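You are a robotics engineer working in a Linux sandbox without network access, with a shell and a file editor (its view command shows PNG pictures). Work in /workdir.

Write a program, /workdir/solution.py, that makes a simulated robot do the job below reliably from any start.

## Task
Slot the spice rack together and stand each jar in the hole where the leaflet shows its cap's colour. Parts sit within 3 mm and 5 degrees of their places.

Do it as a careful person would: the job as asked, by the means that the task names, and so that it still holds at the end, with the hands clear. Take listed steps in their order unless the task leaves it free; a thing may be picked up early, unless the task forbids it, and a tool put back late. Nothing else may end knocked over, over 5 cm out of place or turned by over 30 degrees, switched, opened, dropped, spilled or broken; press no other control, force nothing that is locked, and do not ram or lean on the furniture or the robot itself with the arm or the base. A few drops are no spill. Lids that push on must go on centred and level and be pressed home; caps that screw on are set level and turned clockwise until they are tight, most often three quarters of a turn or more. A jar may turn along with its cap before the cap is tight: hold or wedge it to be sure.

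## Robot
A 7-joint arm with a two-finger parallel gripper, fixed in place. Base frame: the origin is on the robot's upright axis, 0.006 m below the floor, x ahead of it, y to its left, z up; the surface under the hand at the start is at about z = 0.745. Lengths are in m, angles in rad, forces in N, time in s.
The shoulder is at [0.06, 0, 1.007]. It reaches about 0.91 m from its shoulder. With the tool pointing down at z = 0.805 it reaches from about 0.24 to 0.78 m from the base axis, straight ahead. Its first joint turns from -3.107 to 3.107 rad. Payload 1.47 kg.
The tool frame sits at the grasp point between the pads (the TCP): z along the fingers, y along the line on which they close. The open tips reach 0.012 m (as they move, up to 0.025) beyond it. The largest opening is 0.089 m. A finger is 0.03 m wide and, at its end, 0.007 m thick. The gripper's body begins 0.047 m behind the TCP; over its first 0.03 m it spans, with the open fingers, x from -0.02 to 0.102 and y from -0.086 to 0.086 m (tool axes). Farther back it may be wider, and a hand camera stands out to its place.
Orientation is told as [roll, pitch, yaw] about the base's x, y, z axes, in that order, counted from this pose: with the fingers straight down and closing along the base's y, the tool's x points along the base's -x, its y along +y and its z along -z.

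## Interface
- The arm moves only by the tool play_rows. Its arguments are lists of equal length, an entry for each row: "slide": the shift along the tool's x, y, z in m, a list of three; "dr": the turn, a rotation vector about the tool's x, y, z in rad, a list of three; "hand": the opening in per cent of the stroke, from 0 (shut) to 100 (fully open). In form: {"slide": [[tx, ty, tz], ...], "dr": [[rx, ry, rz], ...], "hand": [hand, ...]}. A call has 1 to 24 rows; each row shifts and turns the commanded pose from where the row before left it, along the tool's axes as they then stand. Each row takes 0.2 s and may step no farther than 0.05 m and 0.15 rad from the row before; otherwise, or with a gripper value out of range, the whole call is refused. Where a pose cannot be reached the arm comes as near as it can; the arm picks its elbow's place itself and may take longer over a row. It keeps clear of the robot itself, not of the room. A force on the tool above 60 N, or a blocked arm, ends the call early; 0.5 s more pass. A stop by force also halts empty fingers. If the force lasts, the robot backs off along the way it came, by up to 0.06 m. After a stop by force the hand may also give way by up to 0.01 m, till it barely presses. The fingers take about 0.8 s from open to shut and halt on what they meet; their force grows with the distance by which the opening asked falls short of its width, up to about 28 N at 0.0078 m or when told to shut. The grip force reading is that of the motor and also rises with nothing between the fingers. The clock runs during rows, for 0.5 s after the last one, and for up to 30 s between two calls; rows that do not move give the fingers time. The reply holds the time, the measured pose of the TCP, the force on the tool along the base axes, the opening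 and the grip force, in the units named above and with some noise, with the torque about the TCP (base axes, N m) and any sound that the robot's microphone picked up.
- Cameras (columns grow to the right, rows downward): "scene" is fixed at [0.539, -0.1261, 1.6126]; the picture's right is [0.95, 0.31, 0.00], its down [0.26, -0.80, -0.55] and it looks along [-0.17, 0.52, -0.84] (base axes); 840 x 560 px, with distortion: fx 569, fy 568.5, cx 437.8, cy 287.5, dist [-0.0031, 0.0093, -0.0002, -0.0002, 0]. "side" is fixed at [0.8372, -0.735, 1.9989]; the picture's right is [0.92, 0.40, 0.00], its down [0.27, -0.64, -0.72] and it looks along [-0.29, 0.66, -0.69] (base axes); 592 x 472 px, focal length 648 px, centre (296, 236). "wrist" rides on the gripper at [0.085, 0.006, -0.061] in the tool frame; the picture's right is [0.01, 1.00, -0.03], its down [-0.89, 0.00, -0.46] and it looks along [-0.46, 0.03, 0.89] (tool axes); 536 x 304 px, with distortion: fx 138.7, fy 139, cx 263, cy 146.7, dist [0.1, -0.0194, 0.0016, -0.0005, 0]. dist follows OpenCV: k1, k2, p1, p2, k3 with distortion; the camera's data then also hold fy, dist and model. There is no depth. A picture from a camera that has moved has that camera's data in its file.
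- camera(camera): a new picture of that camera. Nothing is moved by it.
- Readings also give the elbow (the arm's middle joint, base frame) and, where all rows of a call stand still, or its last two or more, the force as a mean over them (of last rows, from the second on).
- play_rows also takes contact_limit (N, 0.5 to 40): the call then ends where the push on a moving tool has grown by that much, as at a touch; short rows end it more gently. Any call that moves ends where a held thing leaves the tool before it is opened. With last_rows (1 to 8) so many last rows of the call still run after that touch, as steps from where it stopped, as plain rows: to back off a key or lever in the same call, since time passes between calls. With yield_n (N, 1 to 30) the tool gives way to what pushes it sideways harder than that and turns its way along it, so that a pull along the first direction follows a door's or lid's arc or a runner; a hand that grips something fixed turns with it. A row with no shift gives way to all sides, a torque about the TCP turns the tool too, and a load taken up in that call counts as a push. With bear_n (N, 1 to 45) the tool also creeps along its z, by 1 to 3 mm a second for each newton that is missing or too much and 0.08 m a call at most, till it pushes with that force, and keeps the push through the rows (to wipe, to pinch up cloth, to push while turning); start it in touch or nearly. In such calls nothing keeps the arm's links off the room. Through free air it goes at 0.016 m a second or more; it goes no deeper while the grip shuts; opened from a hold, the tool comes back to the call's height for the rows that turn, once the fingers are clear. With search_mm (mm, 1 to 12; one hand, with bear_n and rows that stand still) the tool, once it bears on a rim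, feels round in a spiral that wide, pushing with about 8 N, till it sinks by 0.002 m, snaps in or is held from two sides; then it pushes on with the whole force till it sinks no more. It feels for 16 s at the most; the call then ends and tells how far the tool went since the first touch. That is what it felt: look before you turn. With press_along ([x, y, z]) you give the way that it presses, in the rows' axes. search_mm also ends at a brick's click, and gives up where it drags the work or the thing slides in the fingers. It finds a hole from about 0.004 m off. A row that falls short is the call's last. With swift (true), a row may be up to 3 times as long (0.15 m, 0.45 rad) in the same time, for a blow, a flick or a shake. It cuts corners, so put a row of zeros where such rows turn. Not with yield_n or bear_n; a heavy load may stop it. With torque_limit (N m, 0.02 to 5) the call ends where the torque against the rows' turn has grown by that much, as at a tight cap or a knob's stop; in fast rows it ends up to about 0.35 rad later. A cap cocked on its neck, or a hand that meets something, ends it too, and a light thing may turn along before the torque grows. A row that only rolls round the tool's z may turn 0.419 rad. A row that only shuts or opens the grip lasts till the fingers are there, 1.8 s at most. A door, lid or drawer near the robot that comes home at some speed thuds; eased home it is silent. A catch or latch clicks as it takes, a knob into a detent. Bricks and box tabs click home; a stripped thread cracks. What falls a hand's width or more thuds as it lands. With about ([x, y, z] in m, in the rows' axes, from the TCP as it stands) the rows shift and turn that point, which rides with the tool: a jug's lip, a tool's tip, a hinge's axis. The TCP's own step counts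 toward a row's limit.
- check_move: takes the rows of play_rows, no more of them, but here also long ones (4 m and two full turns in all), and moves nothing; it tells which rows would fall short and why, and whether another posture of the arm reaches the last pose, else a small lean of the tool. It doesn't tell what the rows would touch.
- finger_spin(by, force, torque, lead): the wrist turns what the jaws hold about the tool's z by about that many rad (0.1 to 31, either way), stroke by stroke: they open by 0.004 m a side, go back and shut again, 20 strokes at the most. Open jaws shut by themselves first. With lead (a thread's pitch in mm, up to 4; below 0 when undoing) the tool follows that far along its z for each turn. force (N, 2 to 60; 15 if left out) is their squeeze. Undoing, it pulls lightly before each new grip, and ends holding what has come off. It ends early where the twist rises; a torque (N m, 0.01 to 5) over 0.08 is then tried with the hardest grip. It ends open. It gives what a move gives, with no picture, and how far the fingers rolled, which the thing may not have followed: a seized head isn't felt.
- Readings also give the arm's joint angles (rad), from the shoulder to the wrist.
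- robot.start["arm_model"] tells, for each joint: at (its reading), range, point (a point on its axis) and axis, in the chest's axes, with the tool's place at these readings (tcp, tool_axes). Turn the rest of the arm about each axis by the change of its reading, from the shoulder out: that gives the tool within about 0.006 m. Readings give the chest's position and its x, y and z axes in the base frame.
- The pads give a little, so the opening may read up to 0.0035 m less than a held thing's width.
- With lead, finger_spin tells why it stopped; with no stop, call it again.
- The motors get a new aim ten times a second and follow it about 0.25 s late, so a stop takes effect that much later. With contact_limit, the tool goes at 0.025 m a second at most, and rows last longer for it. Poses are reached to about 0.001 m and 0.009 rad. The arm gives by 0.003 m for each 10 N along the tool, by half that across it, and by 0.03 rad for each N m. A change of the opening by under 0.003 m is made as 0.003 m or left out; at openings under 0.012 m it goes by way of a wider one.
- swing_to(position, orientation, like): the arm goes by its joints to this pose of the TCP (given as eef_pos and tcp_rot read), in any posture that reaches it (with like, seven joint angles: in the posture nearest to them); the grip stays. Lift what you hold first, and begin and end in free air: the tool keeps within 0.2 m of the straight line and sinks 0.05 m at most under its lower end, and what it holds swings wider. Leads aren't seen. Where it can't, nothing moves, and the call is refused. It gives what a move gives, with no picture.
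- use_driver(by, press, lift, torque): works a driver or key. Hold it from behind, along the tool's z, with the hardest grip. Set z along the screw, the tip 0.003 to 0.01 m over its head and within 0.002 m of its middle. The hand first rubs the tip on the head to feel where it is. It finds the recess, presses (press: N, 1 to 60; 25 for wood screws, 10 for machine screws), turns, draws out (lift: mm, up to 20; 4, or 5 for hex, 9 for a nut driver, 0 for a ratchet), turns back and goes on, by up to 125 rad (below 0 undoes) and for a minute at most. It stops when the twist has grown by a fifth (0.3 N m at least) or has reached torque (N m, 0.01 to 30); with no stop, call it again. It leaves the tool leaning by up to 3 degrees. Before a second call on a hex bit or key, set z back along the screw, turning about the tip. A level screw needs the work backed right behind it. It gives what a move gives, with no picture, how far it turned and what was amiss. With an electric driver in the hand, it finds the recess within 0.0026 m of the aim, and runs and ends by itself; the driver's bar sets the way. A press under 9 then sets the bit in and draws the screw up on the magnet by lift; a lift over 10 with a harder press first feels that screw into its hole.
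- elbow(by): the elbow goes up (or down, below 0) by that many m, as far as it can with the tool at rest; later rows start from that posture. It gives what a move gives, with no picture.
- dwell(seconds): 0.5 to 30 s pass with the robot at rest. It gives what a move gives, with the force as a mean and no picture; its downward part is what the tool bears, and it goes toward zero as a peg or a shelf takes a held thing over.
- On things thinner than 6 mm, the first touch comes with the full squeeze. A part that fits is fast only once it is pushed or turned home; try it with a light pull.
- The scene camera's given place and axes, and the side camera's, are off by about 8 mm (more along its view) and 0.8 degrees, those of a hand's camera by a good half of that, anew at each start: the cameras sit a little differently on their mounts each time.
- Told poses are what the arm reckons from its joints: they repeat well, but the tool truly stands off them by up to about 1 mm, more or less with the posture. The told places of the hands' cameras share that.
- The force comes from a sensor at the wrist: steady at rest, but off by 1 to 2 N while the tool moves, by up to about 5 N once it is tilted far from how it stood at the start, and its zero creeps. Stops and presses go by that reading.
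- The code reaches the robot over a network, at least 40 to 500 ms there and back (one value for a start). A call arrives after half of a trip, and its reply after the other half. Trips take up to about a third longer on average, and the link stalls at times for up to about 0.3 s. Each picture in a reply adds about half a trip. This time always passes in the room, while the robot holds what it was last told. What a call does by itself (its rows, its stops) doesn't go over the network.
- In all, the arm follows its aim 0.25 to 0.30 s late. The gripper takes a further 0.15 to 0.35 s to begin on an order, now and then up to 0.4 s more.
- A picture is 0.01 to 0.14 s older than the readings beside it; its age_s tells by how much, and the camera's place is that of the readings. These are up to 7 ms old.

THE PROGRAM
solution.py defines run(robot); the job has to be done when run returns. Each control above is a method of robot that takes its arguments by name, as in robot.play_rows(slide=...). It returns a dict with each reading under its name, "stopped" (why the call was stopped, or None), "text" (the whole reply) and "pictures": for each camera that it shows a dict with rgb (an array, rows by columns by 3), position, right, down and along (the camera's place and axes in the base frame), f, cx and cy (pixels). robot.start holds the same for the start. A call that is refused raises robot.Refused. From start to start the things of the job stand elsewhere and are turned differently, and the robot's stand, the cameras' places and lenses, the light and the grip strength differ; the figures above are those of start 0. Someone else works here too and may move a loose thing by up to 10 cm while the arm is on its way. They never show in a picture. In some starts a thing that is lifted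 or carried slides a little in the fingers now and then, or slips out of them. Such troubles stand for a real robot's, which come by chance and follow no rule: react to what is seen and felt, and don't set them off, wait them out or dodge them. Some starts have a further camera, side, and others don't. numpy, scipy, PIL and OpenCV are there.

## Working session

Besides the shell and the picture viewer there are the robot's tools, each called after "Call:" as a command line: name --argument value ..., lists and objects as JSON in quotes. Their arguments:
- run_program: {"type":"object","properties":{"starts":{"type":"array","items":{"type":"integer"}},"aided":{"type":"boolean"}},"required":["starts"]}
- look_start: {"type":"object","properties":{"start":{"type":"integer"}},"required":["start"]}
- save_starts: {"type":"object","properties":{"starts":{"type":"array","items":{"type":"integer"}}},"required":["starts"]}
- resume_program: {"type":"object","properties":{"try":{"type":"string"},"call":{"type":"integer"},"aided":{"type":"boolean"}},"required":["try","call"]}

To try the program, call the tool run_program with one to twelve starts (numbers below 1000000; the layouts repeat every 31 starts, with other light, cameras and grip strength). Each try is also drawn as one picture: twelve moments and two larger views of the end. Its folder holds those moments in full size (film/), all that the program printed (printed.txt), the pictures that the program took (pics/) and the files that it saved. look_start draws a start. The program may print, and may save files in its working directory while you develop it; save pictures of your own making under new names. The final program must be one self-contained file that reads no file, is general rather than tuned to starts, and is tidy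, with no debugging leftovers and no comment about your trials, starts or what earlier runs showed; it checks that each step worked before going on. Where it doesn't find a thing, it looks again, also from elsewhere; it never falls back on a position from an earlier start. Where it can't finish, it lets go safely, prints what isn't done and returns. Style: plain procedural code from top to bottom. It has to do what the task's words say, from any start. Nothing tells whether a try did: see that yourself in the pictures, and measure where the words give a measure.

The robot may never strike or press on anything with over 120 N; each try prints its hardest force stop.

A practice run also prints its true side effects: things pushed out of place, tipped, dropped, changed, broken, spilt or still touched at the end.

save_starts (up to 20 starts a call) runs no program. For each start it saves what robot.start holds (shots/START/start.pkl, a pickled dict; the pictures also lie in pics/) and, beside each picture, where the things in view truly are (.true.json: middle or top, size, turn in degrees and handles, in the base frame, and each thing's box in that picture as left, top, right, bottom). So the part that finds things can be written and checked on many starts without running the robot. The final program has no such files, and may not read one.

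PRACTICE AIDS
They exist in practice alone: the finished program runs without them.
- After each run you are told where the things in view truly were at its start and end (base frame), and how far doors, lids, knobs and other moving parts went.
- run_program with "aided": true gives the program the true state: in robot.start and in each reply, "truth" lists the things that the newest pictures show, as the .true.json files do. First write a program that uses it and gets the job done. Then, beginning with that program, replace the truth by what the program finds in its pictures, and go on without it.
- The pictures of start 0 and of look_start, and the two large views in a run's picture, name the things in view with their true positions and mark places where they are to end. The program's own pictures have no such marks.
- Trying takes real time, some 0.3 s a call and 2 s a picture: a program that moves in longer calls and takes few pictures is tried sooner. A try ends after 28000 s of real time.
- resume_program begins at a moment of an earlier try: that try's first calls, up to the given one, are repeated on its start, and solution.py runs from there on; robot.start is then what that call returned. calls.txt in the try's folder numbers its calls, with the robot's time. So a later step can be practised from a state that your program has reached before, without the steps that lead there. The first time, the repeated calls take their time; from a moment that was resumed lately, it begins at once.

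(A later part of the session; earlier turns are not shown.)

```bash
cd /workdir && ls && wc -l src/*.py && cat build.sh && ls -d runs/* 2>/dev/null | tail -5
```

```text
ba.py
build.sh
cal0.pkl
cal1.0.pkl
cal2.2.pkl
crop.py
dev.py
ed.py
ev.sh
exp
harness.py
lint.py
meas.py
mont.py
o1.txt
pick_shots.py
pics
runs
shots
show.py
solution.py
src
start0
summ.py
t_a.py
t_b.py
t_cal.py
t_dim.py
t_dims.py
t_fallen.py
t_grip.py
t_grip2.py
t_held.py
t_leaf.py
t_moved.py
t_pecks.py
t_plan.py
t_q.py
t_q1.py
t_q10.py
t_q2.py
t_q3.py
t_q4.py
t_q5.py
t_q6.py
t_q7.py
t_q8.py
t_q9.py
t_search.py
t_sim.py
t_slips.py
t_survey.py
t_view.py
t_x.py
v
  281 src/a_shapes.py
  296 src/b_vision.py
  300 src/c_search.py
  361 src/d_motion.py
  591 src/e_task.py
 1829 total
#!/bin/bash
# build.sh final | build.sh dev [LAST] [TRY STEP]
cd /workdir
if [ "$1" = final ]; then cat src/*.py | grep -v '^ *trace(' > solution.py
else
cat src/*.py harness.py > solution.py
echo "LAST = ${2:-99}" >> solution.py; echo "FAULTS = ${FAULTS:-dict()}" >> solution.py
if [ -n "$3" ]; then echo "RESUME = ('$3', $4)" >> solution.py
python3 -c "import pickle;print('resume at call',pickle.load(open('runs/$3/step%02d.pkl'%$4,'rb'))[1])"
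else echo "RESUME = None" >> solution.py; fi
fi
python3 -c "import solution"; rm -rf __pycache__
runs/032_start39
runs/032_start40
runs/033_start38
runs/034_start38
runs/035_start38
```

```bash
cd /workdir && cat src/a_shapes.py
```

```text
import contextlib
import itertools

import cv2
import numpy as np
from scipy import ndimage
from scipy.optimize import linear_sum_assignment
from scipy.spatial.transform import Rotation

MM = 0.001
DEG = np.pi / 180
UP = np.array([0.0, 0.0, 1.0])


# ---------------------------------------------------------------- frames

def turn(vector):
    """Rotation matrix of a rotation vector."""
    return cv2.Rodrigues(np.asarray(vector, float))[0]


def rotvec(matrix):
    return Rotation.from_matrix(matrix[:3, :3]).as_rotvec()


def frame(place=(0, 0, 0), axes=np.eye(3)):
    pose = np.eye(4)
    pose[:3, :3] = axes
    pose[:3, 3] = place
    return pose


def inverse(pose):
    return frame(-pose[:3, :3].T @ pose[:3, 3], pose[:3, :3].T)


def outward(pose, points):
    """Points given in a frame, told in its parent frame."""
    return np.asarray(points) @ pose[:3, :3].T + pose[:3, 3]


def inward(pose, points):
    """Points given in the parent frame, told in the frame."""
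    return (np.asarray(points) - pose[:3, 3]) @ pose[:3, :3]


def shifted(pose, by):
    return frame(pose[:3, 3] + by, pose[:3, :3])


def turned(pose, vector, about):
    """The pose after a turn about a point; both are given in its parent frame."""
    rotation = turn(vector)
    return frame(about + rotation @ (pose[:3, 3] - about), rotation @ pose[:3, :3])


def unit(vectors):
    return vectors / (np.linalg.norm(vectors, axis=-1, keepdims=True) + 1e-12)


def cross(a, b):
    return np.array([a[1] * b[2] - a[2] * b[1], a[2] * b[0] - a[0] * b[2], a[0] * b[1] - a[1] * b[0]])


def wrap(angle):
    return (angle + np.pi) % (2 * np.pi) - np.pi


def bearing(vector):
    return np.arctan2(vector[1], vector[0])


def apart(pose, other):
    return np.linalg.norm(pose[:3, 3] - other[:3, 3])


# ---------------------------------------------------------------- shapes
# Every thing is a flat outline (its x and y) with a thickness (its z). Measures are
# nominal millimetres; the true size of the kit is measured as one common scale.

FLAT = np.eye(3)
ON_EDGE = turn([np.pi / 2, 0, 0])
ON_END = ON_EDGE @ turn(np.pi / 2 * UP)
FACE_DOWN = turn([np.pi, 0, 0])
HALF_TURN = frame(axes=turn(np.pi * UP))

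BOARD = 6.0
FOOT_HEIGHT = 18.0
SLOT_DEPTH = 11.7
SIDE_X = 121.85
RISER_Y = 15.9
RISER_HEIGHT = 61.4
ROW_Y = 35.7
HOLE_PITCH = 45.0
FRONT_SHOULDER = 39.8
SHELF_SHOULDER = 61.5
BACK_SHOULDER = 91.8
SIDE_HEIGHT = 106.8
TAB = 15.0
JAR_RADIUS = 18.7
JAR_HEIGHT = 85.2
CAP_RADIUS = 18.2
CAP_HEIGHT = 18.3
TRAY = 8.0
BATTEN = 8.0
HOLES = [(i * HOLE_PITCH, y) for y in (ROW_Y, -ROW_Y) for i in range(-2, 3)]

# The leaflet leans back on a stand. Its plan shows the rack from above, with a dot for each cap.
LEANING = turn([60 * DEG, 0, 0])
PLAN_HEIGHT = 45.0
PLAN_SCALE = 0.49
PLAN_TO_MIDDLE = np.array([-100.0, 105.0, 0.0])
DOTS = np.array(HOLES) * PLAN_SCALE


def oblong(x, y, length, width):
    return np.array([[-1, -1], [1, -1], [1, 1], [-1, 1]]) * [length / 2, width / 2] + [x, y]


def circle(x, y, radius):
    angles = np.arange(32) * np.pi / 16
    return np.c_[x + radius * np.cos(angles), y + radius * np.sin(angles)]


def side_outline():
    marks = [60, ROW_Y + 20, ROW_Y + 10, ROW_Y - 10, ROW_Y - 20, 9, 10 - ROW_Y, -10 - ROW_Y, -60]
    heights = [SHELF_SHOULDER, BACK_SHOULDER, SIDE_HEIGHT, BACK_SHOULDER, SHELF_SHOULDER,
               FRONT_SHOULDER, FRONT_SHOULDER + TAB, FRONT_SHOULDER]
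    corners = [(-60, 0), (60, 0)] + [(x, height) for i, height in enumerate(heights) for x in marks[i:i + 2]]
    return np.array(corners, float) - [0, SIDE_HEIGHT / 2]


def make_shape(outline, holes, thickness):
    """Points along the rims with their outward normals, and a map of the distance to the outline."""
    rim, normals = [], []
    for loop in [outline] + [hole[::-1] for hole in holes]:
        for a, b in zip(loop, np.roll(loop, -1, 0)):
            count = max(1, int(np.linalg.norm(b - a) / 4))
            rim += [a + (b - a) * (i + 0.5) / count for i in range(count)]
            normals += [unit(np.array([b[1] - a[1], a[0] - b[0]]))] * count
    half = np.r_[np.abs(outline).max(0), thickness / 2]
    corner = half[:2] + 30
    solid = np.zeros((int(corner[1] * 8), int(corner[0] * 8)), np.uint8)
    for loop, value in [(outline, 1)] + [(hole, 0) for hole in holes]:
        cv2.fillPoly(solid, [np.round((loop + corner) * 4).astype(np.int32)], value)
    field = (ndimage.distance_transform_edt(1 - solid) - ndimage.distance_transform_edt(solid)) / 4
    inner = np.argwhere(field[::24, ::24] < -2)[:, ::-1] * 6.0 - corner
    return dict(rim=np.array(rim), normals=np.array(normals), half=half, corner=corner,
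                field=field.astype(np.float32), inner=inner)


UPRIGHTS = ("side", "riser")
SHAPES = {
    "foot": make_shape(oblong(0, 0, 270, 140), [oblong(-SIDE_X, 0, 7, 121), oblong(SIDE_X, 0, 7, 121),
                                                oblong(0, RISER_Y, 221, 7)], FOOT_HEIGHT),
    "side": make_shape(side_outline(), [], BOARD),
    "riser": make_shape(oblong(0, 0, 220, RISER_HEIGHT), [], BOARD),
    "shelf": make_shape(oblong(0, 0, 270, 54), [oblong(-SIDE_X, 0, 7, 41), oblong(SIDE_X, 0, 7, 41)], BOARD),
    "holder": make_shape(oblong(0, 0, 270, 54), [oblong(-SIDE_X, 0, 7, 21), oblong(SIDE_X, 0, 7, 21)]
                         + [circle(i * HOLE_PITCH, 0, 20) for i in range(-2, 3)], BOARD),
    "jar": make_shape(circle(0, 0, JAR_RADIUS), [], JAR_HEIGHT),
    "plan": make_shape(oblong(0, 0, 270, 140) * PLAN_SCALE, [circle(*dot, 18 * PLAN_SCALE) for dot in DOTS], 0.1),
    "leaflet": make_shape(oblong(0, 0, 460, 330), [], 4),
}


def shape_distance(shape, points):
    """Signed distance of points from a shape, both in the shape's own millimetres."""
    cells = (points[..., :2] + shape["corner"]) * 4
    near = np.clip(cells, 0, np.array(shape["field"].shape[::-1]) - 1)
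    index = (near + 0.5).astype(int)
    across = shape["field"][index[..., 1], index[..., 0]] + np.linalg.norm(cells - near, axis=-1) / 4
    along = np.abs(points[..., 2]) - shape["half"][2]
    return np.hypot(np.maximum(across, 0), np.maximum(along, 0)) + np.minimum(np.maximum(across, along), 0)


def distance_to(w, thing, points):
    """Signed distance in metres of points in the base frame from a thing."""
    return shape_distance(SHAPES[thing["kind"]], inward(thing["pose"], points) / w["mm"]) * w["mm"]


def surface_points(w, kind):
    """Points all over a thing's skin, in metres in its own frame."""
    shape = SHAPES[kind]
    half = shape["half"][2]
    layers = [(shape["rim"], z) for z in np.linspace(-half, half, 2 + int(half / 6))]
    layers += [(shape["inner"][::3], z) for z in (-half, half)]
    return np.vstack([np.c_[points, np.full(len(points), z)] for points, z in layers]) * w["mm"]


# ---------------------------------------------------------------- the robot's body

SHOULDER = np.array([0.06, 0.0, 1.007])
UPPER_ARM = 0.2977
FOREARM = 0.3512
FOREARM_CRANK = 12.75 * DEG
WRIST_OFFSET = 0.076
HAND_LENGTH = 0.247
FULL_STRETCH = UPPER_ARM + FOREARM - 0.006
MAST_AZIMUTH = 1.8  # farther round to the left, the forearm comes near the mast on the robot's base
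WIDEST = 0.089
CAMERA_IN_TOOL = np.array([0.089, 0.0, -0.063])


def tool_pose(reading):
    axes = Rotation.from_euler("xyz", reading["tcp_rot"]).as_matrix() @ np.diag([-1.0, 1.0, -1.0])
    return frame(reading["eef_pos"], axes)


def tip_reach(opening):
    """How far the fingertips stand beyond the TCP at an opening."""
    return np.sqrt(0.055 ** 2 - (opening / 2 - 0.009) ** 2) - 0.030


def hand_boxes(opening):
    """The gripper with its linkage and camera as boxes: (pose in the tool frame, half sizes)."""
    pivot = np.array([35.0, -91.0])
    joint = np.array([opening / MM / 2 + 26, tip_reach(opening) / MM - 61])
    along = unit(joint - pivot)
    elbow = pivot + 48 * along + 18 * np.array([along[1], -along[0]])
    links = [(joint + [-22.5, 61], joint + [-22.5, 21], 15.5, 3.5),
             (joint + [-16, 53], joint + [-16, 19], 8, 3),
             (joint + [-17, 17], joint + [14, -14], 8, 6),
             (joint + [-15, 15] + 5 * along, [20, -76], 14, 6),
             (elbow, pivot, 6.5, 6.5)]
    boxes = [([0, 0, -65], [0, 0, 0], [22, 48, 18]),
             ([0, 0, -120], [0, 0, 0], [35, 49, 37]),
             ([-46, 0, -100], [0, 0, 0], [12, 17, 21]),
             ([96, 0, -73], [0, -0.53, 0], [15, 17, 16]),
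             ([60, 0, -105], [0, 1.0, 0], [6, 9, 34])]
    for a, b, width, thickness in links:
        for way in (-1, 1):
            start, end = np.r_[0, way * a[0], a[1]], np.r_[0, way * b[0], b[1]]
            lean = np.arctan2(start[1] - end[1], end[2] - start[2])
            boxes.append(((start + end) / 2, [lean, 0, 0], [width, thickness, np.linalg.norm(end - start) / 2]))
    return [(frame(np.array(middle) * MM, turn(lean)), np.array(half) * MM) for middle, lean, half in boxes]


def hand_points(opening, spacing=0.007):
    """Points all over the gripper's skin, in the tool frame."""
    clouds = []
    for pose, half in hand_boxes(opening):
        step = spacing * (2 if pose[2, 3] < -0.09 else 1)
        lines = [np.linspace(-1, 1, 2 + int(2 * h / step)) for h in half]
        grid = np.stack(np.meshgrid(*lines), -1).reshape(-1, 3)
        clouds.append(outward(pose, grid[np.abs(grid).max(1) == 1] * half))
    return np.vstack(clouds)


def forearm(tool, elbow, wrist):
    """From a guess of the wrist's place: a better one, the forearm's own axis, and the elbow's axis."""
    hinge = unit(cross(wrist - elbow, SHOULDER - elbow))
    along = turn(FOREARM_CRANK * hinge) @ unit(wrist - elbow)
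    return outward(tool, -HAND_LENGTH * UP - WRIST_OFFSET * unit(along @ tool[:3, :3] * [1, 1, 0])), along, hinge


def posture(tool):
    """How the arm stands for a tool pose with its elbow raised.

    Gives the elbow's place, the distance from shoulder to wrist, how far the wrist is bent
    down from the forearm's axis (as a sine), and the angle of the last joint.
    """
    wrist = outward(tool, -HAND_LENGTH * UP)
    for _ in range(4):
        stretch, way = np.linalg.norm(wrist - SHOULDER), unit(wrist - SHOULDER)
        ahead = np.clip((stretch ** 2 + UPPER_ARM ** 2 - FOREARM ** 2) / (2 * stretch * UPPER_ARM), -0.999, 0.999)
        elbow = SHOULDER + UPPER_ARM * (ahead * way + np.sqrt(1 - ahead ** 2) * unit(UP - way[2] * way))
        wrist, along, hinge = forearm(tool, elbow, wrist)
    return elbow, stretch, cross(hinge, along) @ tool[:3, 2], bearing(along @ tool[:3, :3])


def arm_balls(tool, elbow):
    """Centres and radii of balls that cover the arm from its base to its flange."""
    top, flange = outward(tool, [-HAND_LENGTH * UP, -0.18 * UP])
    wrist, along, _ = forearm(tool, elbow, top)
    chain = [SHOULDER - 0.25 * UP, SHOULDER, elbow, wrist, top, flange]
    centres = np.vstack([np.linspace(a, b, 2 + int(np.linalg.norm(b - a) / 0.04)) for a, b in zip(chain, chain[1:])])
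    radii = np.minimum(0.045 + 0.14 * np.linalg.norm(centres - flange, axis=1), 0.1)
    aside = unit(cross(tool[:3, 2], along))
    bulge = [wrist - back * along + out * aside for back, out in [(0, 0.06), (0.05, 0.06), (0.1, 0.05)]]
    return np.vstack([centres, bulge]), np.r_[radii, [0.05] * len(bulge)]
```

```bash
cd /workdir && cat src/d_motion.py
```

```text
# ---------------------------------------------------------------- moving the arm

AIM_SLACK = np.array([0.6 * MM] * 3 + [0.3 * DEG] * 3)

# A wall cabinet hangs over the back of the table: its underside above the table, and how far its front lies behind
# the rack's foot at the least, and behind the leaflet.
CABINET_HEIGHT = 0.55
CABINET_BEHIND = {"foot": 0.1, "leaflet": -0.14}


def facing(heading, pitch=0.0):
    """Tool axes with the fingers down and the camera's side to a heading; the pitch leans the fingers that way."""
    return turn(heading * UP) @ FACE_DOWN @ turn([0, pitch, 0])


def to_polar(pose):
    """A tool pose as azimuth, radius and height about the shoulder, heading against that azimuth, and lean."""
    axes, out = pose[:3, :3] @ FACE_DOWN, pose[:3, 3] - SHOULDER
    heading = np.arctan2(axes[1, 0] - axes[0, 1], axes[0, 0] + axes[1, 1])
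    return np.r_[bearing(out), np.hypot(out[0], out[1]), pose[2, 3], wrap(heading - bearing(out)),
                 rotvec(turn(-heading * UP) @ axes)]


def from_polar(azimuth, radius, height, heading, *lean):
    place = np.r_[SHOULDER[:2] + radius * np.array([np.cos(azimuth), np.sin(azimuth)]), height]
    return frame(place, turn((azimuth + heading) * UP) @ turn(lean or (0, 0, 0)) @ FACE_DOWN)


def arc(start, end):
    """Poses from one to another round the shoulder, which keeps the wrist within its range."""
    a, b = to_polar(start), to_polar(end)
    way = b - a
    length = np.linalg.norm([way[0] * max(a[1], b[1]), way[1], way[2]])
    angle = abs(way[0] + way[3]) + np.linalg.norm(way[4:])
    return [from_polar(*polar) for polar in np.linspace(a, b, 2 + int(max(length / 0.034, angle / 0.135)))[1:]]


def straight(start, end, stride=0.03):
    """Poses from one to another along a straight line."""
    swing, shift = rotvec(end @ inverse(start)), end[:3, 3] - start[:3, 3]
    shares = np.linspace(0, 1, 2 + int(max(np.linalg.norm(shift), 0.25 * np.linalg.norm(swing)) / stride))[1:]
    return [frame(start[:3, 3] + share * shift, turn(share * swing) @ start[:3, :3]) for share in shares]


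def note_reply(w, reply, aim):
    """Keep the readings and the commanded pose, and notice a load that is gone."""
    w["now"], tool = reply, tool_pose(reply)
    ahead = np.clip(np.r_[aim[:3, 3] - tool[:3, 3], rotvec(aim @ inverse(tool))], -AIM_SLACK, AIM_SLACK)
    w["aim"] = frame(tool[:3, 3] + ahead[:3], turn(ahead[3:]) @ tool[:3, :3])
    load = w["held"]
    if load is not None:
        load["pose"], w["spot"] = tool @ w["grip"], tool[:3, 3]
        if reply["gripper_width"] < w["opening"] + 1.5 * MM or "left the tool" in (reply["stopped"] or ""):
            load["pose"], w["held"], w["opening"] = None, None, load["opening"]
            raise RuntimeError(f"the {load['name']} has slipped out of the fingers")


def play(w, poses, **options):
    """Run the tool through poses and let it settle. Gives False if the robot stopped on the way."""
    poses = poses + poses[-1:] * 2
    for first in range(0, len(poses), 24):
        rows = poses[first:first + 24]
        steps = [inverse(a) @ b for a, b in zip([w["aim"]] + rows, rows)]
        reply = w["robot"].play_rows(slide=[step[:3, 3].tolist() for step in steps],
                                     dr=[rotvec(step).tolist() for step in steps],
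                                     hand=[100 * float(w["opening"] / WIDEST)] * len(rows), **options)
        note_reply(w, reply, rows[-1])
        if reply["stopped"] or apart(w["aim"], rows[-1]) > 0.01:
            return False
    return True


def move(w, poses):
    """Run the tool through poses in free air; if it is stopped, it backs off along the way that it came."""
    poses = [w["aim"]] + [pose for a, b in zip([w["aim"]] + poses, poses) for pose in straight(a, b, 0.036)]
    if not play(w, poses[1:]):
        why = w["now"]["stopped"] or "out of reach"
        reached = np.argmin([apart(pose, w["aim"]) for pose in poses])
        play(w, straight(w["aim"], poses[max(reached - 1, 0)]))
        raise RuntimeError(f"the arm did not get where it was sent ({why})")


def creep(w, goal, push):
    """Go slowly towards a pose. Gives False if something pushes back with that many newtons first."""
    return play(w, straight(w["aim"], goal, 0.004), contact_limit=push)


def rise(w, height):
    move(w, [eased(w, pose) for pose in straight(w["aim"], shifted(w["aim"], height * UP), 0.015)])


def set_jaws(w, opening):
    w["opening"] = min(opening, WIDEST)
    play(w, [w["aim"]])


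def obstacles(w, but=None):
    return [thing for thing in w["things"] + [w["leaflet"]]
            if thing["pose"] is not None and thing is not w["held"] and thing is not but]


def room(w, things, points, radii=0.0):
    """The least distance of points, or of balls round them, from things; no more than 5 cm is told."""
    low, high = points.min(0), points.max(0)
    gaps = [0.05]
    for thing in things:
        place, size = thing["pose"][:3, 3], np.abs(thing["pose"][:3, :3]) @ SHAPES[thing["kind"]]["half"] * w["mm"]
        if np.all(np.abs(np.clip(place, low, high) - place) < size + np.max(radii) + 0.05):
            gaps.append(np.min(distance_to(w, thing, points) - radii))
    return min(gaps)


def mind_cabinet(w, kind, pose):
    """Set the wall cabinet's lower front edge by where the foot or the leaflet is seen."""
    along = pose[:3, 0] * np.copysign(1, cross(pose[:3, 0], pose[:3, 3])[2])
    level = frame(np.r_[pose[:2, 3], w["table"]], turn(bearing(along) * UP))
    w["cabinet"] = level @ frame([0, CABINET_BEHIND[kind], CABINET_HEIGHT])


def headroom(w, tool):
    """How far the arm stays under the wall cabinet, or under a steep slope in front of it, at a tool pose."""
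    centres, radii = arm_balls(tool, posture(tool)[0])
    x, y, z = inward(w["cabinet"], centres).T
    return np.min(1.5 * np.maximum(-y - 0.1 * np.abs(x) - radii, 0) - z - radii)


def links_clear(w, things, tool):
    """Whether the arm's links keep well clear of the table, the cabinet and things at a tool pose."""
    centres, radii = arm_balls(tool, posture(tool)[0])
    lowest = (centres[:, 2] - radii)[np.hypot(*(centres - SHOULDER).T[:2]) > 0.15]
    return room(w, things, centres, radii) > 0.005 and np.all(lowest > w["table"] + 0.02) and headroom(w, tool) >= 0


def at_ease(tool):
    """Whether the arm takes a tool pose away from its limits and from a straight wrist, not leaning to its mast."""
    _, stretch, bend, twist = posture(tool)
    azimuth, _, _, heading = to_polar(tool)[:4]
    return (0.19 < stretch < FULL_STRETCH and bend > 0.15 and abs(heading + wrap(twist - heading)) < 2.97
            and bearing(outward(tool, -HAND_LENGTH * UP) - SHOULDER) < max(MAST_AZIMUTH, azimuth + 0.05))


def eased(w, tool):
    """A tool pose in free air, drawn in, leant or lowered until the arm gets there with its wrist bent and free."""
    for count in range(100):
        _, stretch, bend, _ = posture(tool)
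        inwards = unit((SHOULDER - tool[:3, 3]) * [1, 1, 0])
        lean = 1.5 * DEG * cross(UP, inwards)
        if stretch > FULL_STRETCH + 0.002:
            tool = shifted(tool, 0.003 * inwards)
        elif bend < 0.12:
            tool = turned(tool, -lean, tool[:3, 3])
        elif headroom(w, tool) >= 0:
            break
        elif count < 14 and bend > 0.3:
            tool = turned(tool, lean, tool[:3, 3])
        else:
            tool = shifted(tool, -0.003 * UP)
    return tool


def over_jars(w):
    """A height that clears a jar wherever it may have been put."""
    return w["table"] + (TRAY + JAR_HEIGHT) * w["mm"] + 0.015


def travel(w, goal):
    """Go to a tool pose in free air: up, across at the least height that clears everything, and down.

    Where there is room, a load goes high enough to clear things even if it slides down in the fingers.
    """
    things, start, hand = obstacles(w), w["aim"], hand_points(w["now"]["gripper_width"], 0.012)
    load = hand[:0] if w["held"] is None else outward(w["grip"], surface_points(w, w["held"]["kind"]))
    for sag, height in itertools.product((0.025, 0), max(start[2, 3], goal[2, 3]) + np.arange(0, 0.3, 0.01)):
        first, last = [shifted(pose, (height - pose[2, 3]) * UP) for pose in (start, goal)]
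        across = [first] + arc(first, last)
        for pose in across:
            pose = eased(w, pose)
            body = np.vstack([outward(pose, hand), outward(pose, load) - sag * UP])
            if body[:, 2].min() < over_jars(w) or room(w, things, body) < 0.018 or not links_clear(w, things, pose):
                break
        else:
            move(w, [eased(w, pose) for pose in straight(start, first) + across + [last] + straight(last, goal)])
            if abs(w["now"]["joint angles"][2]) > 0.6:
                trace("elbow", w["now"]["joint angles"])
                note_reply(w, w["robot"].elbow(by=0.1), w["aim"])
            trace("nosag") if not sag else 0
            return
    raise RuntimeError("there is no free way for the arm")


def stand_back(w):
    """Go to a pose that leaves the table in view, and unwind the arm's joints there."""
    azimuth = to_polar(w["aim"])[0]
    try:
        travel(w, from_polar(azimuth, 0.33, 1.08, 0))
    finally:
        if w["aim"][2, 3] > w["table"] + 0.25 and np.abs(w["now"]["joint angles"][2::2]).max() > 0.5:
            with contextlib.suppress(w["robot"].Refused):
                reply = w["robot"].swing_to(position=w["now"]["eef_pos"], orientation=w["now"]["tcp_rot"],
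                                            like=[azimuth, -0.5, 0, 2.2, 0, 1.4, 0])
                note_reply(w, reply, tool_pose(reply))


# ---------------------------------------------------------------- looking

ROUND_THE_FOOT = [(2.3, 0, 0.24), (1.5, 0.45, 0.26), (1.2, -0.1, 0.23), (0, 0.3, 0.26),
                  (0, -0.1, 0.23), (-1.2, -0.1, 0.23), (-1.5, 0.45, 0.26), (-2.3, 0, 0.24)]
OVER_THE_TABLE = [(0.27, -0.1, 0), (0.25, 0.08, 0), (0, -0.14, 0), (-0.28, -0.06, 0)]
ROUND_THE_TABLE = [(-0.3, -0.2, 0), (-0.25, 0.15, 0), (0.08, 0.2, 0), (0.33, 0.2, 0), (0.33, -0.2, 0), (0, -0.25, 0)]


def look(w, cameras=CAMERAS):
    return [make_shot(w, name, w["robot"].camera(camera=name)["pictures"][name]) for name in cameras]


def look_at(w, point, heading, pitch, height, cameras=("wrist",)):
    """Take pictures with the hand's camera aimed at a point from a height, or from as near there as the arm gets."""
    axes = facing(bearing(point - SHOULDER) + heading, pitch)
    sight = axes @ w["sight"]
    polar = to_polar(frame(point + sight * height / sight[2] - axes @ CAMERA_IN_TOOL, axes))
    polar[1] = max(polar[1], 0.33)
    hand = hand_points(WIDEST, 0.012)
    for back in np.arange(0, polar[1] - 0.325, 0.01):
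        tool = from_polar(*polar + [0, -back, 0.3 * back, 0, 0, 0, 0])
        if (posture(tool)[1] < FULL_STRETCH - 0.01 and headroom(w, tool) > 0
                and room(w, obstacles(w), outward(tool, hand)) > 0.025):
            break
    if w["held"] is None:
        w["opening"] = WIDEST
    travel(w, tool)
    return look(w, cameras)


def find_foot(w):
    """Find the rack's foot roughly, first from the fixed camera, then from the hand's."""
    shot = make_shot(w, "scene", w["robot"].start["pictures"]["scene"])
    w["middle"] = view_middle(w, shot)
    for heading in (None, 0.0, 1.2, -1.2):
        if heading is None:
            stand_back(w)
        for shot in look(w, ["scene"]) if heading is None else look_at(w, w["middle"], heading, 0.3, 0.42, CAMERAS):
            spot = spot_foot(w, shot)
            if spot:
                w["middle"] = spot[0][:3, 3]
                mind_cabinet(w, "foot", spot[0])
                return
    raise RuntimeError("the rack's foot is not to be seen")


def flat_spots(w, height):
    """Level places at a height over the middles of the flat boards, the most central first."""
    boards = [thing["pose"] for thing in obstacles(w) if thing["kind"] in ("shelf", "holder")]
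    spots = [pose @ frame(np.array([x, 0, height]) * w["mm"]) for pose in boards for x in (0, -50, 50)]
    return sorted(spots, key=lambda spot: sum(apart(spot, other) for other in boards))


def survey(w):
    """Look at the table from all round: fit the cameras, find all things and read the leaflet."""
    for thing in w["things"]:
        thing["pose"] = None
    find_foot(w)
    shots = look(w, ["scene"])
    for heading, pitch, height in ROUND_THE_FOOT:
        shots += look_at(w, w["middle"], heading, pitch, height)
    if not calibrate(w, shots):
        raise RuntimeError("the pictures of the rack's foot do not agree")
    for tour, span, demand in [(OVER_THE_TABLE, 0.45, 1), (ROUND_THE_TABLE, 0.55, 0.75)]:
        for point in outward(w["foot"]["pose"], tour):
            shots += look_at(w, point, 0, 0.25, 0.32)
        search(w, shots, w["things"], w["middle"], span, demand)
        fit(w, shots, [([thing], RESTING) for thing in obstacles(w, w["leaflet"])], (2, 1.5, 1, 1), CAMERAS, True)
        w["table"] = w["foot"]["pose"][2, 3] - FOOT_HEIGHT / 2 * w["mm"]
        w["order"] = read_leaflet(w, shots)
        if w["order"]:
            mind_cabinet(w, "leaflet", w["leaflet"]["pose"])
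        trace("survey", w["order"], [thing["name"] for thing in w["things"] if thing["pose"] is None], w["mm"])
        if w["order"] and all(thing["pose"] is not None for thing in w["things"]):
            break
    if w["order"] is None:
        raise RuntimeError("the leaflet's plan cannot be read")
    w["beds"] = flat_spots(w, -BOARD / 2 - BATTEN)


def rack(w):
    """The foot and the boards that have been slotted into it."""
    return [thing for thing in w["things"] if thing["home"] is not None and thing["kind"] != "jar"]


def racked_jars(w):
    return [thing for thing in w["things"] if thing["home"] is not None and thing["kind"] == "jar"]


def loose(w):
    return [thing for thing in w["things"] if thing["home"] is None and thing is not w["held"]]


def refit(w, shots, things, stiffness, guesses=(), reaches=(6, 4, 2, 1)):
    """Fit a rigid group anew, from where it is and from further guesses of its first thing's pose.

    Gives False, and leaves the group as it was, if the pictures do not bear it out.
    """
    before = [thing["pose"] for thing in things]
    best, best_poses = 0.9, before
    for guess in [before[0], *guesses]:
        for thing, pose in zip(things, before):
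            thing["pose"] = guess @ inverse(before[0]) @ pose
        fit(w, shots, [(things, stiffness)], reaches)
        found = np.average([merit(w, shots, thing) / ENOUGH[thing["kind"]] for thing in things],
                           weights=[thing["shown"] + 1 for thing in things])
        trace("refit", things[0]["name"], round(found, 2), [thing["shown"] for thing in things], np.round((inverse(before[0]) @ things[0]["pose"])[:3, 3] / MM, 1), np.round(rotvec(inverse(before[0]) @ things[0]["pose"]) / DEG, 1)) if guess is before[0] or found > best + 0.07 + 20 / (1 + things[0]["shown"]) else 0
        doubt = 0 if guess is before[0] else 0.07 + 20 / (1 + sum(thing["shown"] for thing in things))
        if found - doubt > best:
            best, best_poses = found - doubt, [thing["pose"] for thing in things]
    for thing, pose in zip(things, best_poses):
        thing["pose"] = frame(pose[:3, 3], turn(rotvec(pose)))
    return best_poses is not before


def is_gone(w, shots, thing):
    """Whether pictures that show a thing's place plainly do not show the thing there."""
    pose = thing["pose"]
    fit(w, shots, [([thing], leeway([0.3] * 3, [0.1] * 3))], (2, 1.5))
    found, thing["pose"] = merit(w, shots, thing), pose
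    trace("gone?", thing["name"], round(found, 2), thing["shown"]) if found < 0.3 and thing["shown"] > 40 else 0
    return thing["shown"] > 50 and found < 0.4 * ENOUGH[thing["kind"]]


def follow_rack(w, shots):
    """Measure where the rack now stands; the jars in it go along. Gives False if it is not seen."""
    foot, before = w["foot"], w["foot"]["pose"]
    if not refit(w, shots, rack(w), LEVEL) or foot["support"] < 0.65:
        guesses = likely_poses(w, shots, foot, FLAT, before[:3, 3], 0.13)[:6]
        if not refit(w, shots, rack(w), LEVEL, [pose @ twin for pose in guesses for twin in (np.eye(4), HALF_TURN)]):
            return False
    for jar in racked_jars(w):
        jar["pose"] = foot["pose"] @ inverse(before) @ jar["pose"]
    return True


def look_round(w):
    """Look at the last place of work from several sides, and farther round until every loose thing is found."""
    stand_back(w)
    shots = look(w, ["scene"])
    spot = np.r_[w["spot"][:2], w["table"]]
    tours = [[(spot, heading, pitch, 0.3) for heading, pitch in [(-1.5, 0), (0, 0.1), (0, 0.5), (1.5, 0)]],
             [(point, 0, 0.25, 0.34) for point in outward(w["foot"]["pose"], OVER_THE_TABLE)],
             [(point, 0, 0.25, 0.3) for point in outward(w["foot"]["pose"], ROUND_THE_TABLE)]]
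    for tour, scope in zip(tours, [(spot, 0.2, 1), (w["middle"], 0.5, 1), (w["middle"], 0.5, 0.75)]):
        for view in tour:
            shots += look_at(w, *view)
        follow_rack(w, shots)
        for thing in loose(w):
            if thing["pose"] is not None:
                refit(w, shots, [thing], RESTING)
                if thing["shown"] > 60 and merit(w, shots, thing) < 0.85 * PLAIN[thing["kind"]]:
                    thing["pose"] = None
        search(w, shots, [thing for thing in loose(w) if thing["pose"] is None], *scope)
        if all(thing["pose"] is not None for thing in loose(w)):
            return
```

```bash
cd /workdir && sed -n 1,300p src/e_task.py
```

```text
# ---------------------------------------------------------------- choosing a grasp

AMPLE = 0.005
RELEASE = 0.005
HEADINGS = np.arange(12) * np.pi / 6

# The ways to pinch each thing, the best first: its attitude before the hand, its width between the jaws, the place
# in its own frame, and the fingers' pitch. The last of each are for a thing that has fallen over.
BY_THE_EDGES = [(FLAT, 54, (x, 0, z), pitch) for z, pitch in [(2, 0), (2, 15), (8.3, 0)] for x in (26, 0, -26, 45, -45)]
GRASPS = {
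    "side": [(turn(yaw * UP) @ ON_EDGE, BOARD, place, pitch)
             for place, pitches in [((27, 20, 0), (0, 20, -20, 35)), ((-25, -18, 0), (0, 15))]
             for pitch in pitches for yaw in (0, np.pi)]
    + [(face @ turn(way * np.pi / 2 * UP), 40, (ROW_Y, 26, 0), way * pitch)
       for pitch in (30, 45, 0) for face in (FLAT, FACE_DOWN) for way in (1, -1)]
    + [(face @ turn(yaw * UP), FRONT_SHOULDER + TAB, (-ROW_Y, -26, 0), 0)
       for face in (FLAT, FACE_DOWN) for yaw in (0, np.pi)],
    "riser": [(ON_EDGE, BOARD, (x, 12, 0), pitch) for pitch in (0, 20, -20, 45) for x in (26, 0, -26)]
    + [(FLAT, RISER_HEIGHT, (x, 0, 0), pitch) for x, pitch in [
        (-90, 0), (90, 0), (-40, 0), (40, 0), (-90, 58), (-90, 45), (-50, 58), (-90, 25), (0, 25), (0, -20)]],
    "shelf": BY_THE_EDGES,
    "holder": BY_THE_EDGES,
    "jar": [(FLAT, 2 * CAP_RADIUS, (x, 0, z), pitch) for x, z, pitch in [
        (0, 18, 0), (0, 36, 0), (0, 39, 0), (0, 31, 20), (0, 31, -20), (0, 31, 35), (0, 31, 45), (4, 15, -45),
        (4, 15, -30), (-2, 15, 65), (0, 31, 55), (0, 0, -90), (0, 0, 90), (2, 0, -65), (-2, 0, 115)]],
}

# How a thing may be put down on its way, to be gripped anew: its attitude, and whether it stands in a slot.
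STOPS = {"side": [(ON_EDGE, True), (FLAT, False), (FACE_DOWN, False), (ON_EDGE, False)],
         "riser": [(ON_EDGE, False), (ON_END, True), (FLAT, False)],
         "shelf": [(FLAT, False)], "holder": [(FLAT, False)], "jar": [(FLAT, False), (ON_EDGE, False)]}


def twins(kind):
    """The turns after which a thing looks the same."""
    if kind == "jar":
        return [frame(axes=turn(angle * DEG * UP)) for angle in range(0, 360, 10)]
    half_turns = [] if kind == "side" else np.eye(3) * np.pi
    return [np.eye(4)] + [frame(axes=turn(vector)) for vector in half_turns]


def nearest_twin(kind, pose, like):
    """The pose, turned without changing its looks so as to lie as nearly like another as it can."""
    if kind == "jar":
        axes = pose[:3, :3].T @ like[:3, :3]
        return pose @ frame(axes=turn(np.arctan2(axes[1, 0] - axes[0, 1], axes[0, 0] + axes[1, 1]) * UP))
    return max((pose @ twin for twin in twins(kind)), key=lambda twin: np.sum(twin[:3, :3] * like[:3, :3]))


def is_near(thing, pose, shift, swing):
    """Whether a thing, as last seen, is within so many millimetres and degrees of a pose."""
    off = rotvec(thing["pose"] @ inverse(nearest_twin(thing["kind"], pose, thing["pose"])))
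    return apart(thing["pose"], pose) < shift * MM and np.linalg.norm(off) < swing * DEG


def grasp_styles(w, kind):
    """Ways to hold a thing, the best first: its pose in the tool frame, and its width between the jaws."""
    styles = []
    for attitude, width, place, pitch in GRASPS[kind]:
        pose, width = frame(axes=attitude) @ frame(-w["mm"] * np.array(place)), width * w["mm"]
        tool = frame(axes=facing(0, pitch * DEG)) @ frame((0.01 - tip_reach(width)) * UP)
        if kind in UPRIGHTS:  # upright fingers stay off a fallen board's ground; leaning ones need room below it
            lowest = height_range(w, kind, pose)[0] + (0.8 - 0.16 * abs(pitch)) * MM
            tool = shifted(tool, max(lowest - outward(tool, hand_points(width))[:, 2].min(), 0) * UP)
        styles.append((inverse(tool) @ pose, width))
    return styles


def height_range(w, kind, pose):
    heights = outward(pose, surface_points(w, kind))[:, 2]
    return heights.min(), heights.max()


def way_up(tool):
    """The steepest way along the pads, so long that it gains one metre of height."""
    way = UP - tool[2, 1] * tool[:3, 1]
    return way / way[2]


def best_hold(w, thing, poses, style, slack):
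    """Of the tool poses that hold a thing in one style at one of some poses, a roomy one: (room, tool pose).

    An earlier pose is preferred unless a later one gives clearly more room.
    """
    grip, width = style
    things, hand = obstacles(w, thing), np.vstack([hand_points(width), hand_points(min(width + slack, WIDEST))])
    best, roll_cost = (-1.0, None), 0.01 if thing["kind"] == "jar" else 0
    for pose in poses:
        floor = min(height_range(w, thing["kind"], pose)[0], w["table"] + TRAY * w["mm"])
        to_beat = best[0] + 0.0015 * (best[0] > 0)
        for tool in sorted(pose @ twins(thing["kind"]) @ inverse(grip), key=lambda tool: -tool[:2, 0] @ tool[:2, 3]):
            cost = 0.0002 * wrap(bearing(tool[:, 0]) - bearing(tool[:, 3])) ** 2 + roll_cost * abs(tool[2, 1])
            if tool[2, 2] > 0.1 or abs(tool[2, 1]) > 0.75 or to_beat > 0.012 - cost:
                continue
            if all(at_ease(at) and links_clear(w, things, at) for at in (tool, shifted(tool, 0.06 * way_up(tool)))):
                points = outward(tool, hand)
                gap = min(room(w, things, points), room(w, things, points + 0.02 * way_up(tool)),
                          3 * (points[:, 2].min() - floor), 0.012) - cost
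                if gap > to_beat:
                    best, to_beat = (gap, tool), gap
        if best[0] > AMPLE:
            break
    return best


def ways_to_leave(w, thing, goals, least_room):
    """The styles of grasp that can leave a thing at one of some poses: (rank, style, room, tool pose)."""
    ways = [(rank, style, *best_hold(w, thing, goals, style, RELEASE))
            for rank, style in enumerate(grasp_styles(w, thing["kind"]))]
    return [way for way in ways if way[2] > least_room]


def choose_grasp(w, thing, pose, ways, least_room):
    """How best to take a thing from a pose so as to leave it in one of some ways; None if it cannot be done."""
    best, best_worth = None, -1.0
    for rank, style, gap_there, leave in ways:
        for slack in [0.008] if thing["kind"] in UPRIGHTS and style[1] > 0.01 else [0.02, 0.008]:
            cost = 0.0004 * rank + 0.002 * thing["tried"].count(rank) - 0.02 * slack
            if min(1.5 * gap_there, AMPLE) - cost > best_worth:
                gap, take = best_hold(w, thing, [pose], style, slack)
                worth = min(gap, 1.5 * gap_there, AMPLE) - cost
                if gap > least_room and worth > best_worth:
                    best = dict(thing=thing, rank=rank, grip=style[0], width=style[1], slack=slack,
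                                take=take, leave=leave, gap=gap, worth=worth)
                    best_worth = worth
                    trace("note", best, there=gap_there)
    return best


def resting_poses(w, thing, attitude, in_slot):
    """Poses of one attitude in which a thing can be left for a while.

    An upright board goes on the foot or lies across a flat board; other things go where a flat board lay.
    """
    kind, spots, things = thing["kind"], w["beds"], obstacles(w, thing)
    yaws = [0, np.pi] if in_slot else HEADINGS
    if kind in UPRIGHTS:
        spots = [home_pose(w, frame([x, y, FOOT_HEIGHT / 2 - in_slot * SLOT_DEPTH]))
                 for y in ([RISER_Y] if in_slot else [0, -42, 42]) for x in (0, -45, 45)]
        spots += flat_spots(w, BOARD / 2) if abs(attitude[2, 2]) > 0.9 else []
        things = [other for other in things if other is not w["foot"]]
    elif attitude is FLAT:
        yaws = [0]
    points = surface_points(w, kind) @ attitude.T
    balanced = frame(-np.r_[points.mean(0)[:2], points[:, 2].min()], attitude)
    poses = [spot @ frame(axes=turn(yaw * UP)) @ balanced for spot in spots for yaw in yaws]
    return [pose for pose in poses if room(w, things, outward(pose, surface_points(w, kind)) + 0.007 * UP) > 0.006]


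def plan_move(w, thing, goal):
    """How to bring a thing to a goal, or else to a stop where it can be gripped anew; None if there is no way."""
    ways = ways_to_leave(w, thing, [goal], -0.001)
    plan = choose_grasp(w, thing, thing["pose"], ways, 0)
    for stop in STOPS[thing["kind"]]:
        if plan is None:
            onward = [choose_grasp(w, thing, pose, ways, 0) for pose in resting_poses(w, thing, *stop)
                      if not is_near(thing, pose, 20, 20)]
            onward = sorted(filter(None, onward), key=lambda later: -later["worth"])
            ways += ways_to_leave(w, thing, [later["take"] @ later["grip"] for later in onward], 0)
            plan = choose_grasp(w, thing, thing["pose"], ways, 0)
    plan = plan or choose_grasp(w, thing, thing["pose"], ways, -0.002)  # the fingers will feel their way
    return plan and dict(plan, direct=apart(plan["leave"] @ plan["grip"], goal) < MM)


# ---------------------------------------------------------------- taking and placing

# Where to feel for an opening: all round for a hole, to and fro for a long slot.
ALL_ROUND = [0.36 * MM * np.sqrt(k) * np.array([np.cos(2.4 * k), np.sin(2.4 * k), 0]) for k in range(18)]
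TO_AND_FRO = [0.25 * MM * k * (-1) ** k for k in (0, 2, 3, 4, 5, 6, 7, 8, 9)]

# The heights of a load's two ends over a rim, before and after they are lowered.
FIRST_END_IN = np.array([[3, 12], [-5, 4]]) * MM
SECOND_END_IN = np.array([[-5, 3], [-6, -5]]) * MM
BOTH_ENDS_IN = np.array([[4, 4], [-8, -8]]) * MM


def pick_up(w, plan):
    """Grip a thing and lift it clear, making sure from above and from between the fingers that it is still there."""
    thing, width = plan["thing"], plan["width"]
    kind, name, w["spot"] = thing["kind"], thing["name"], thing["pose"][:3, 3]
    tips = outward(plan["take"], hand_points(width))[:, 2].min()
    w["opening"] = thing["opening"] = min(width + plan["slack"], WIDEST)
    hover = max(height_range(w, kind, thing["pose"])[1] + 0.025, over_jars(w)) - tips
    travel(w, shifted(plan["take"], hover * way_up(plan["take"])))
    shots = look(w)
    if not refit(w, shots, [thing], LEVEL):
        raise RuntimeError(f"the {name} is not where it was")
    for other in loose(w):
        if other["pose"] is not None and apart(other["pose"], thing["pose"]) < 0.25 and is_gone(w, shots, other):
            raise RuntimeError(f"the {other['name']} is not where it was")
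    thing["pose"] = thing["taken from"] = nearest_twin(kind, thing["pose"], plan["take"] @ plan["grip"])
    flat_out = kind in UPRIGHTS and has_fallen(thing)
    tool = thing["pose"] @ inverse(plan["grip"])
    above, below = shifted(tool, (hover - 0.01) * way_up(tool)), shifted(tool, -0.002 * flat_out * way_up(tool))
    if not play(w, straight(w["aim"], above, 0.005) + straight(above, below, 0.005), contact_limit=3):
        on_ledge = tips < w["table"] + (TRAY + BATTEN + 2 * BOARD) * w["mm"]
        trace("touched", np.round((w["aim"] - tool)[:3, 3] / MM, 1))
        if w["aim"][2, 3] > tool[2, 3] + (0.008 if on_ledge else 0.002):
            raise RuntimeError(f"the fingers met something on their way to the {name}")
        rise(w, max(0.7 * (tip_reach(width) - tip_reach(w["opening"])), 0.001))  # the tips advance as they shut
    if not flat_out and is_gone(w, look(w), thing):
        raise RuntimeError(f"the {name} is not between the fingers")
    set_jaws(w, max(width - (0.004 if kind == "jar" else 0.008), 0))
    trace("gripped", w["now"]["gripper_width"], round(width, 4), w["now"]["ft_force"], w["now"]["moment"])
    if not -0.002 < w["now"]["gripper_width"] - width < 0.0035:
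        set_jaws(w, max(width, w["now"]["gripper_width"]) + plan["slack"])
        raise RuntimeError(f"the fingers did not close on the {name}")
    w["held"], w["grip"] = thing, inverse(tool_pose(w["now"])) @ thing["pose"]
    w["grip"][1, 3] = plan["grip"][1, 3]
    rise(w, 0.04)


def drag_worth(w, thing, shift):
    """What dragging a thing promises: room for a grasp, and nothing tall in the way.

    A drag across the thing, towards the middle of the table and on a line not just tried, is preferred.
    """
    pose = shifted(thing["pose"], shift)
    tall = [other for other in obstacles(w, thing) if other["kind"] in ("jar", "side", "leaflet")]
    gaps = [best_hold(w, thing, [pose], style, 0.01)[0] for style in grasp_styles(w, thing["kind"])]
    again = sum(abs(shift @ unit(last)) for last in thing["drags"][-1:])
    return (max(*gaps, -0.01) + 2 * min(room(w, tall, outward(pose, surface_points(w, thing["kind"]))), AMPLE)
            + 0.4 * abs(shift @ pose[:3, 1]) + 0.07 * shift @ unit(w["middle"] - pose[:3, 3]) - 0.4 * again)


def drag_free(w, thing):
    """Draw a thing that lies hemmed in aside with the shut fingertips, then halfway back off whatever it has met."""
    things, points = obstacles(w, thing), outward(thing["pose"], surface_points(w, thing["kind"]))
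    w["spot"], depth = points.mean(0), np.ptp(points[:, 2])
    shift = max((0.028 * turn(heading * UP)[0] for heading in HEADINGS), key=lambda shift: drag_worth(w, thing, shift))
    tools = [frame(w["spot"] + (tip_reach(0) + 0.005) * UP, facing(heading)) for heading in HEADINGS]
    gaps = [min(room(w, things, outward(at, hand_points(0))) if at_ease(at) and links_clear(w, things, at) else -1
                for at in (tool, shifted(tool, shift))) for tool in tools]
    if depth > 0.06 or max(gaps) < -0.003 or len(thing["drags"]) == 3:
        raise RuntimeError(f"there is no way to take hold of the {thing['name']}")
    tool, w["opening"] = tools[np.argmax(gaps)], 0
    travel(w, shifted(tool, (depth / 2 + 0.015) * UP))
    if not creep(w, shifted(tool, -0.01 * UP), 3):
        aside = shifted(w["aim"], shift)
        play(w, straight(w["aim"], aside, 0.0025) + straight(aside, shifted(aside, -shift / 2), 0.0025), bear_n=6)
    trace("dragged", shift, w["now"]["ft_force"], w["now"]["stopped"])
    thing.update(pose=None, tried=[], drags=thing["drags"] + [shift])
    rise(w, 0.1)
    look_round(w)


def measure_grip(w, shots, give, wobble, swings=(0, -6, 6, -13, 13, -21, 21)):
    """The load's pose in the tool frame, as it may have slid down in the fingers and swung by some degrees.

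    Give and wobble are its leeway along and across the pads, in millimetres and degrees.
    """
    tool, load = tool_pose(w["now"]), w["held"]
    guesses = [turned(shifted(load["pose"], -sag * MM * UP), swing * DEG * tool[:3, 1], outward(tool, 0.014 * UP))
               for swing in swings for sag in range(0, 40, 8)]
    refit(w, shots, [load], leeway([give, wobble, 4], [wobble, give, 0.7 * wobble], tool[:3, :3]), guesses[1:])
    return inverse(tool) @ load["pose"]


def carry_to(w, pose):
    """Bring the load to a pose in free air and see how it lies in the fingers. Gives the pictures taken there.

    The hand's camera sees only the edge of a board that is held by its faces, so that is shown to the fixed camera.
    """
    edge_on = abs(w["grip"][1, 2]) > 0.9
    if edge_on:
        azimuth, radius, _, _, *lean = to_polar(pose @ inverse(w["grip"]))
        place = azimuth, min(radius, 0.45), w["table"] + 0.23
        across = bearing(w["eye"] - from_polar(*place, 0)[:3, 3]) + np.pi / 2
        travel(w, from_polar(*place, wrap(2 * (across - azimuth)) / 2, *lean))
        w["grip"] = measure_grip(w, look(w, ["scene"]), 4, 0.04)
    travel(w, pose @ inverse(w["grip"]))
    shots = look(w)
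    if edge_on:
        grip = measure_grip(w, shots[1:], 0.1, 0.04, [0])
        if grip[2, 3] > w["grip"][2, 3] + 0.0025:  # it has slid on since
            w["grip"] = grip
    else:
        w["grip"] = measure_grip(w, shots, 1 if w["held"]["kind"] == "jar" else 4, 0.3)
    return shots


def let_go(w):
    """Open the jaws a little and draw the hand up and away."""
    load, w["held"] = w["held"], None
    set_jaws(w, w["now"]["gripper_width"] + RELEASE)
    tips = outward(w["aim"], hand_points(w["opening"]))[:, 2].min()
    rise(w, max(height_range(w, load["kind"], load["pose"])[1] + 0.03 - tips, 0.07))


def put_down_here(w):
    """Lower the load until it bears on something, and let go."""
    drop = height_range(w, w["held"]["kind"], w["held"]["pose"])[0] - w["table"] + 0.005
    creep(w, shifted(w["aim"], -drop * UP), 2)
    let_go(w)


def set_down(w, goal):
    """Leave the load at a pose on a level place or, if it is an upright board, in a slot."""
```

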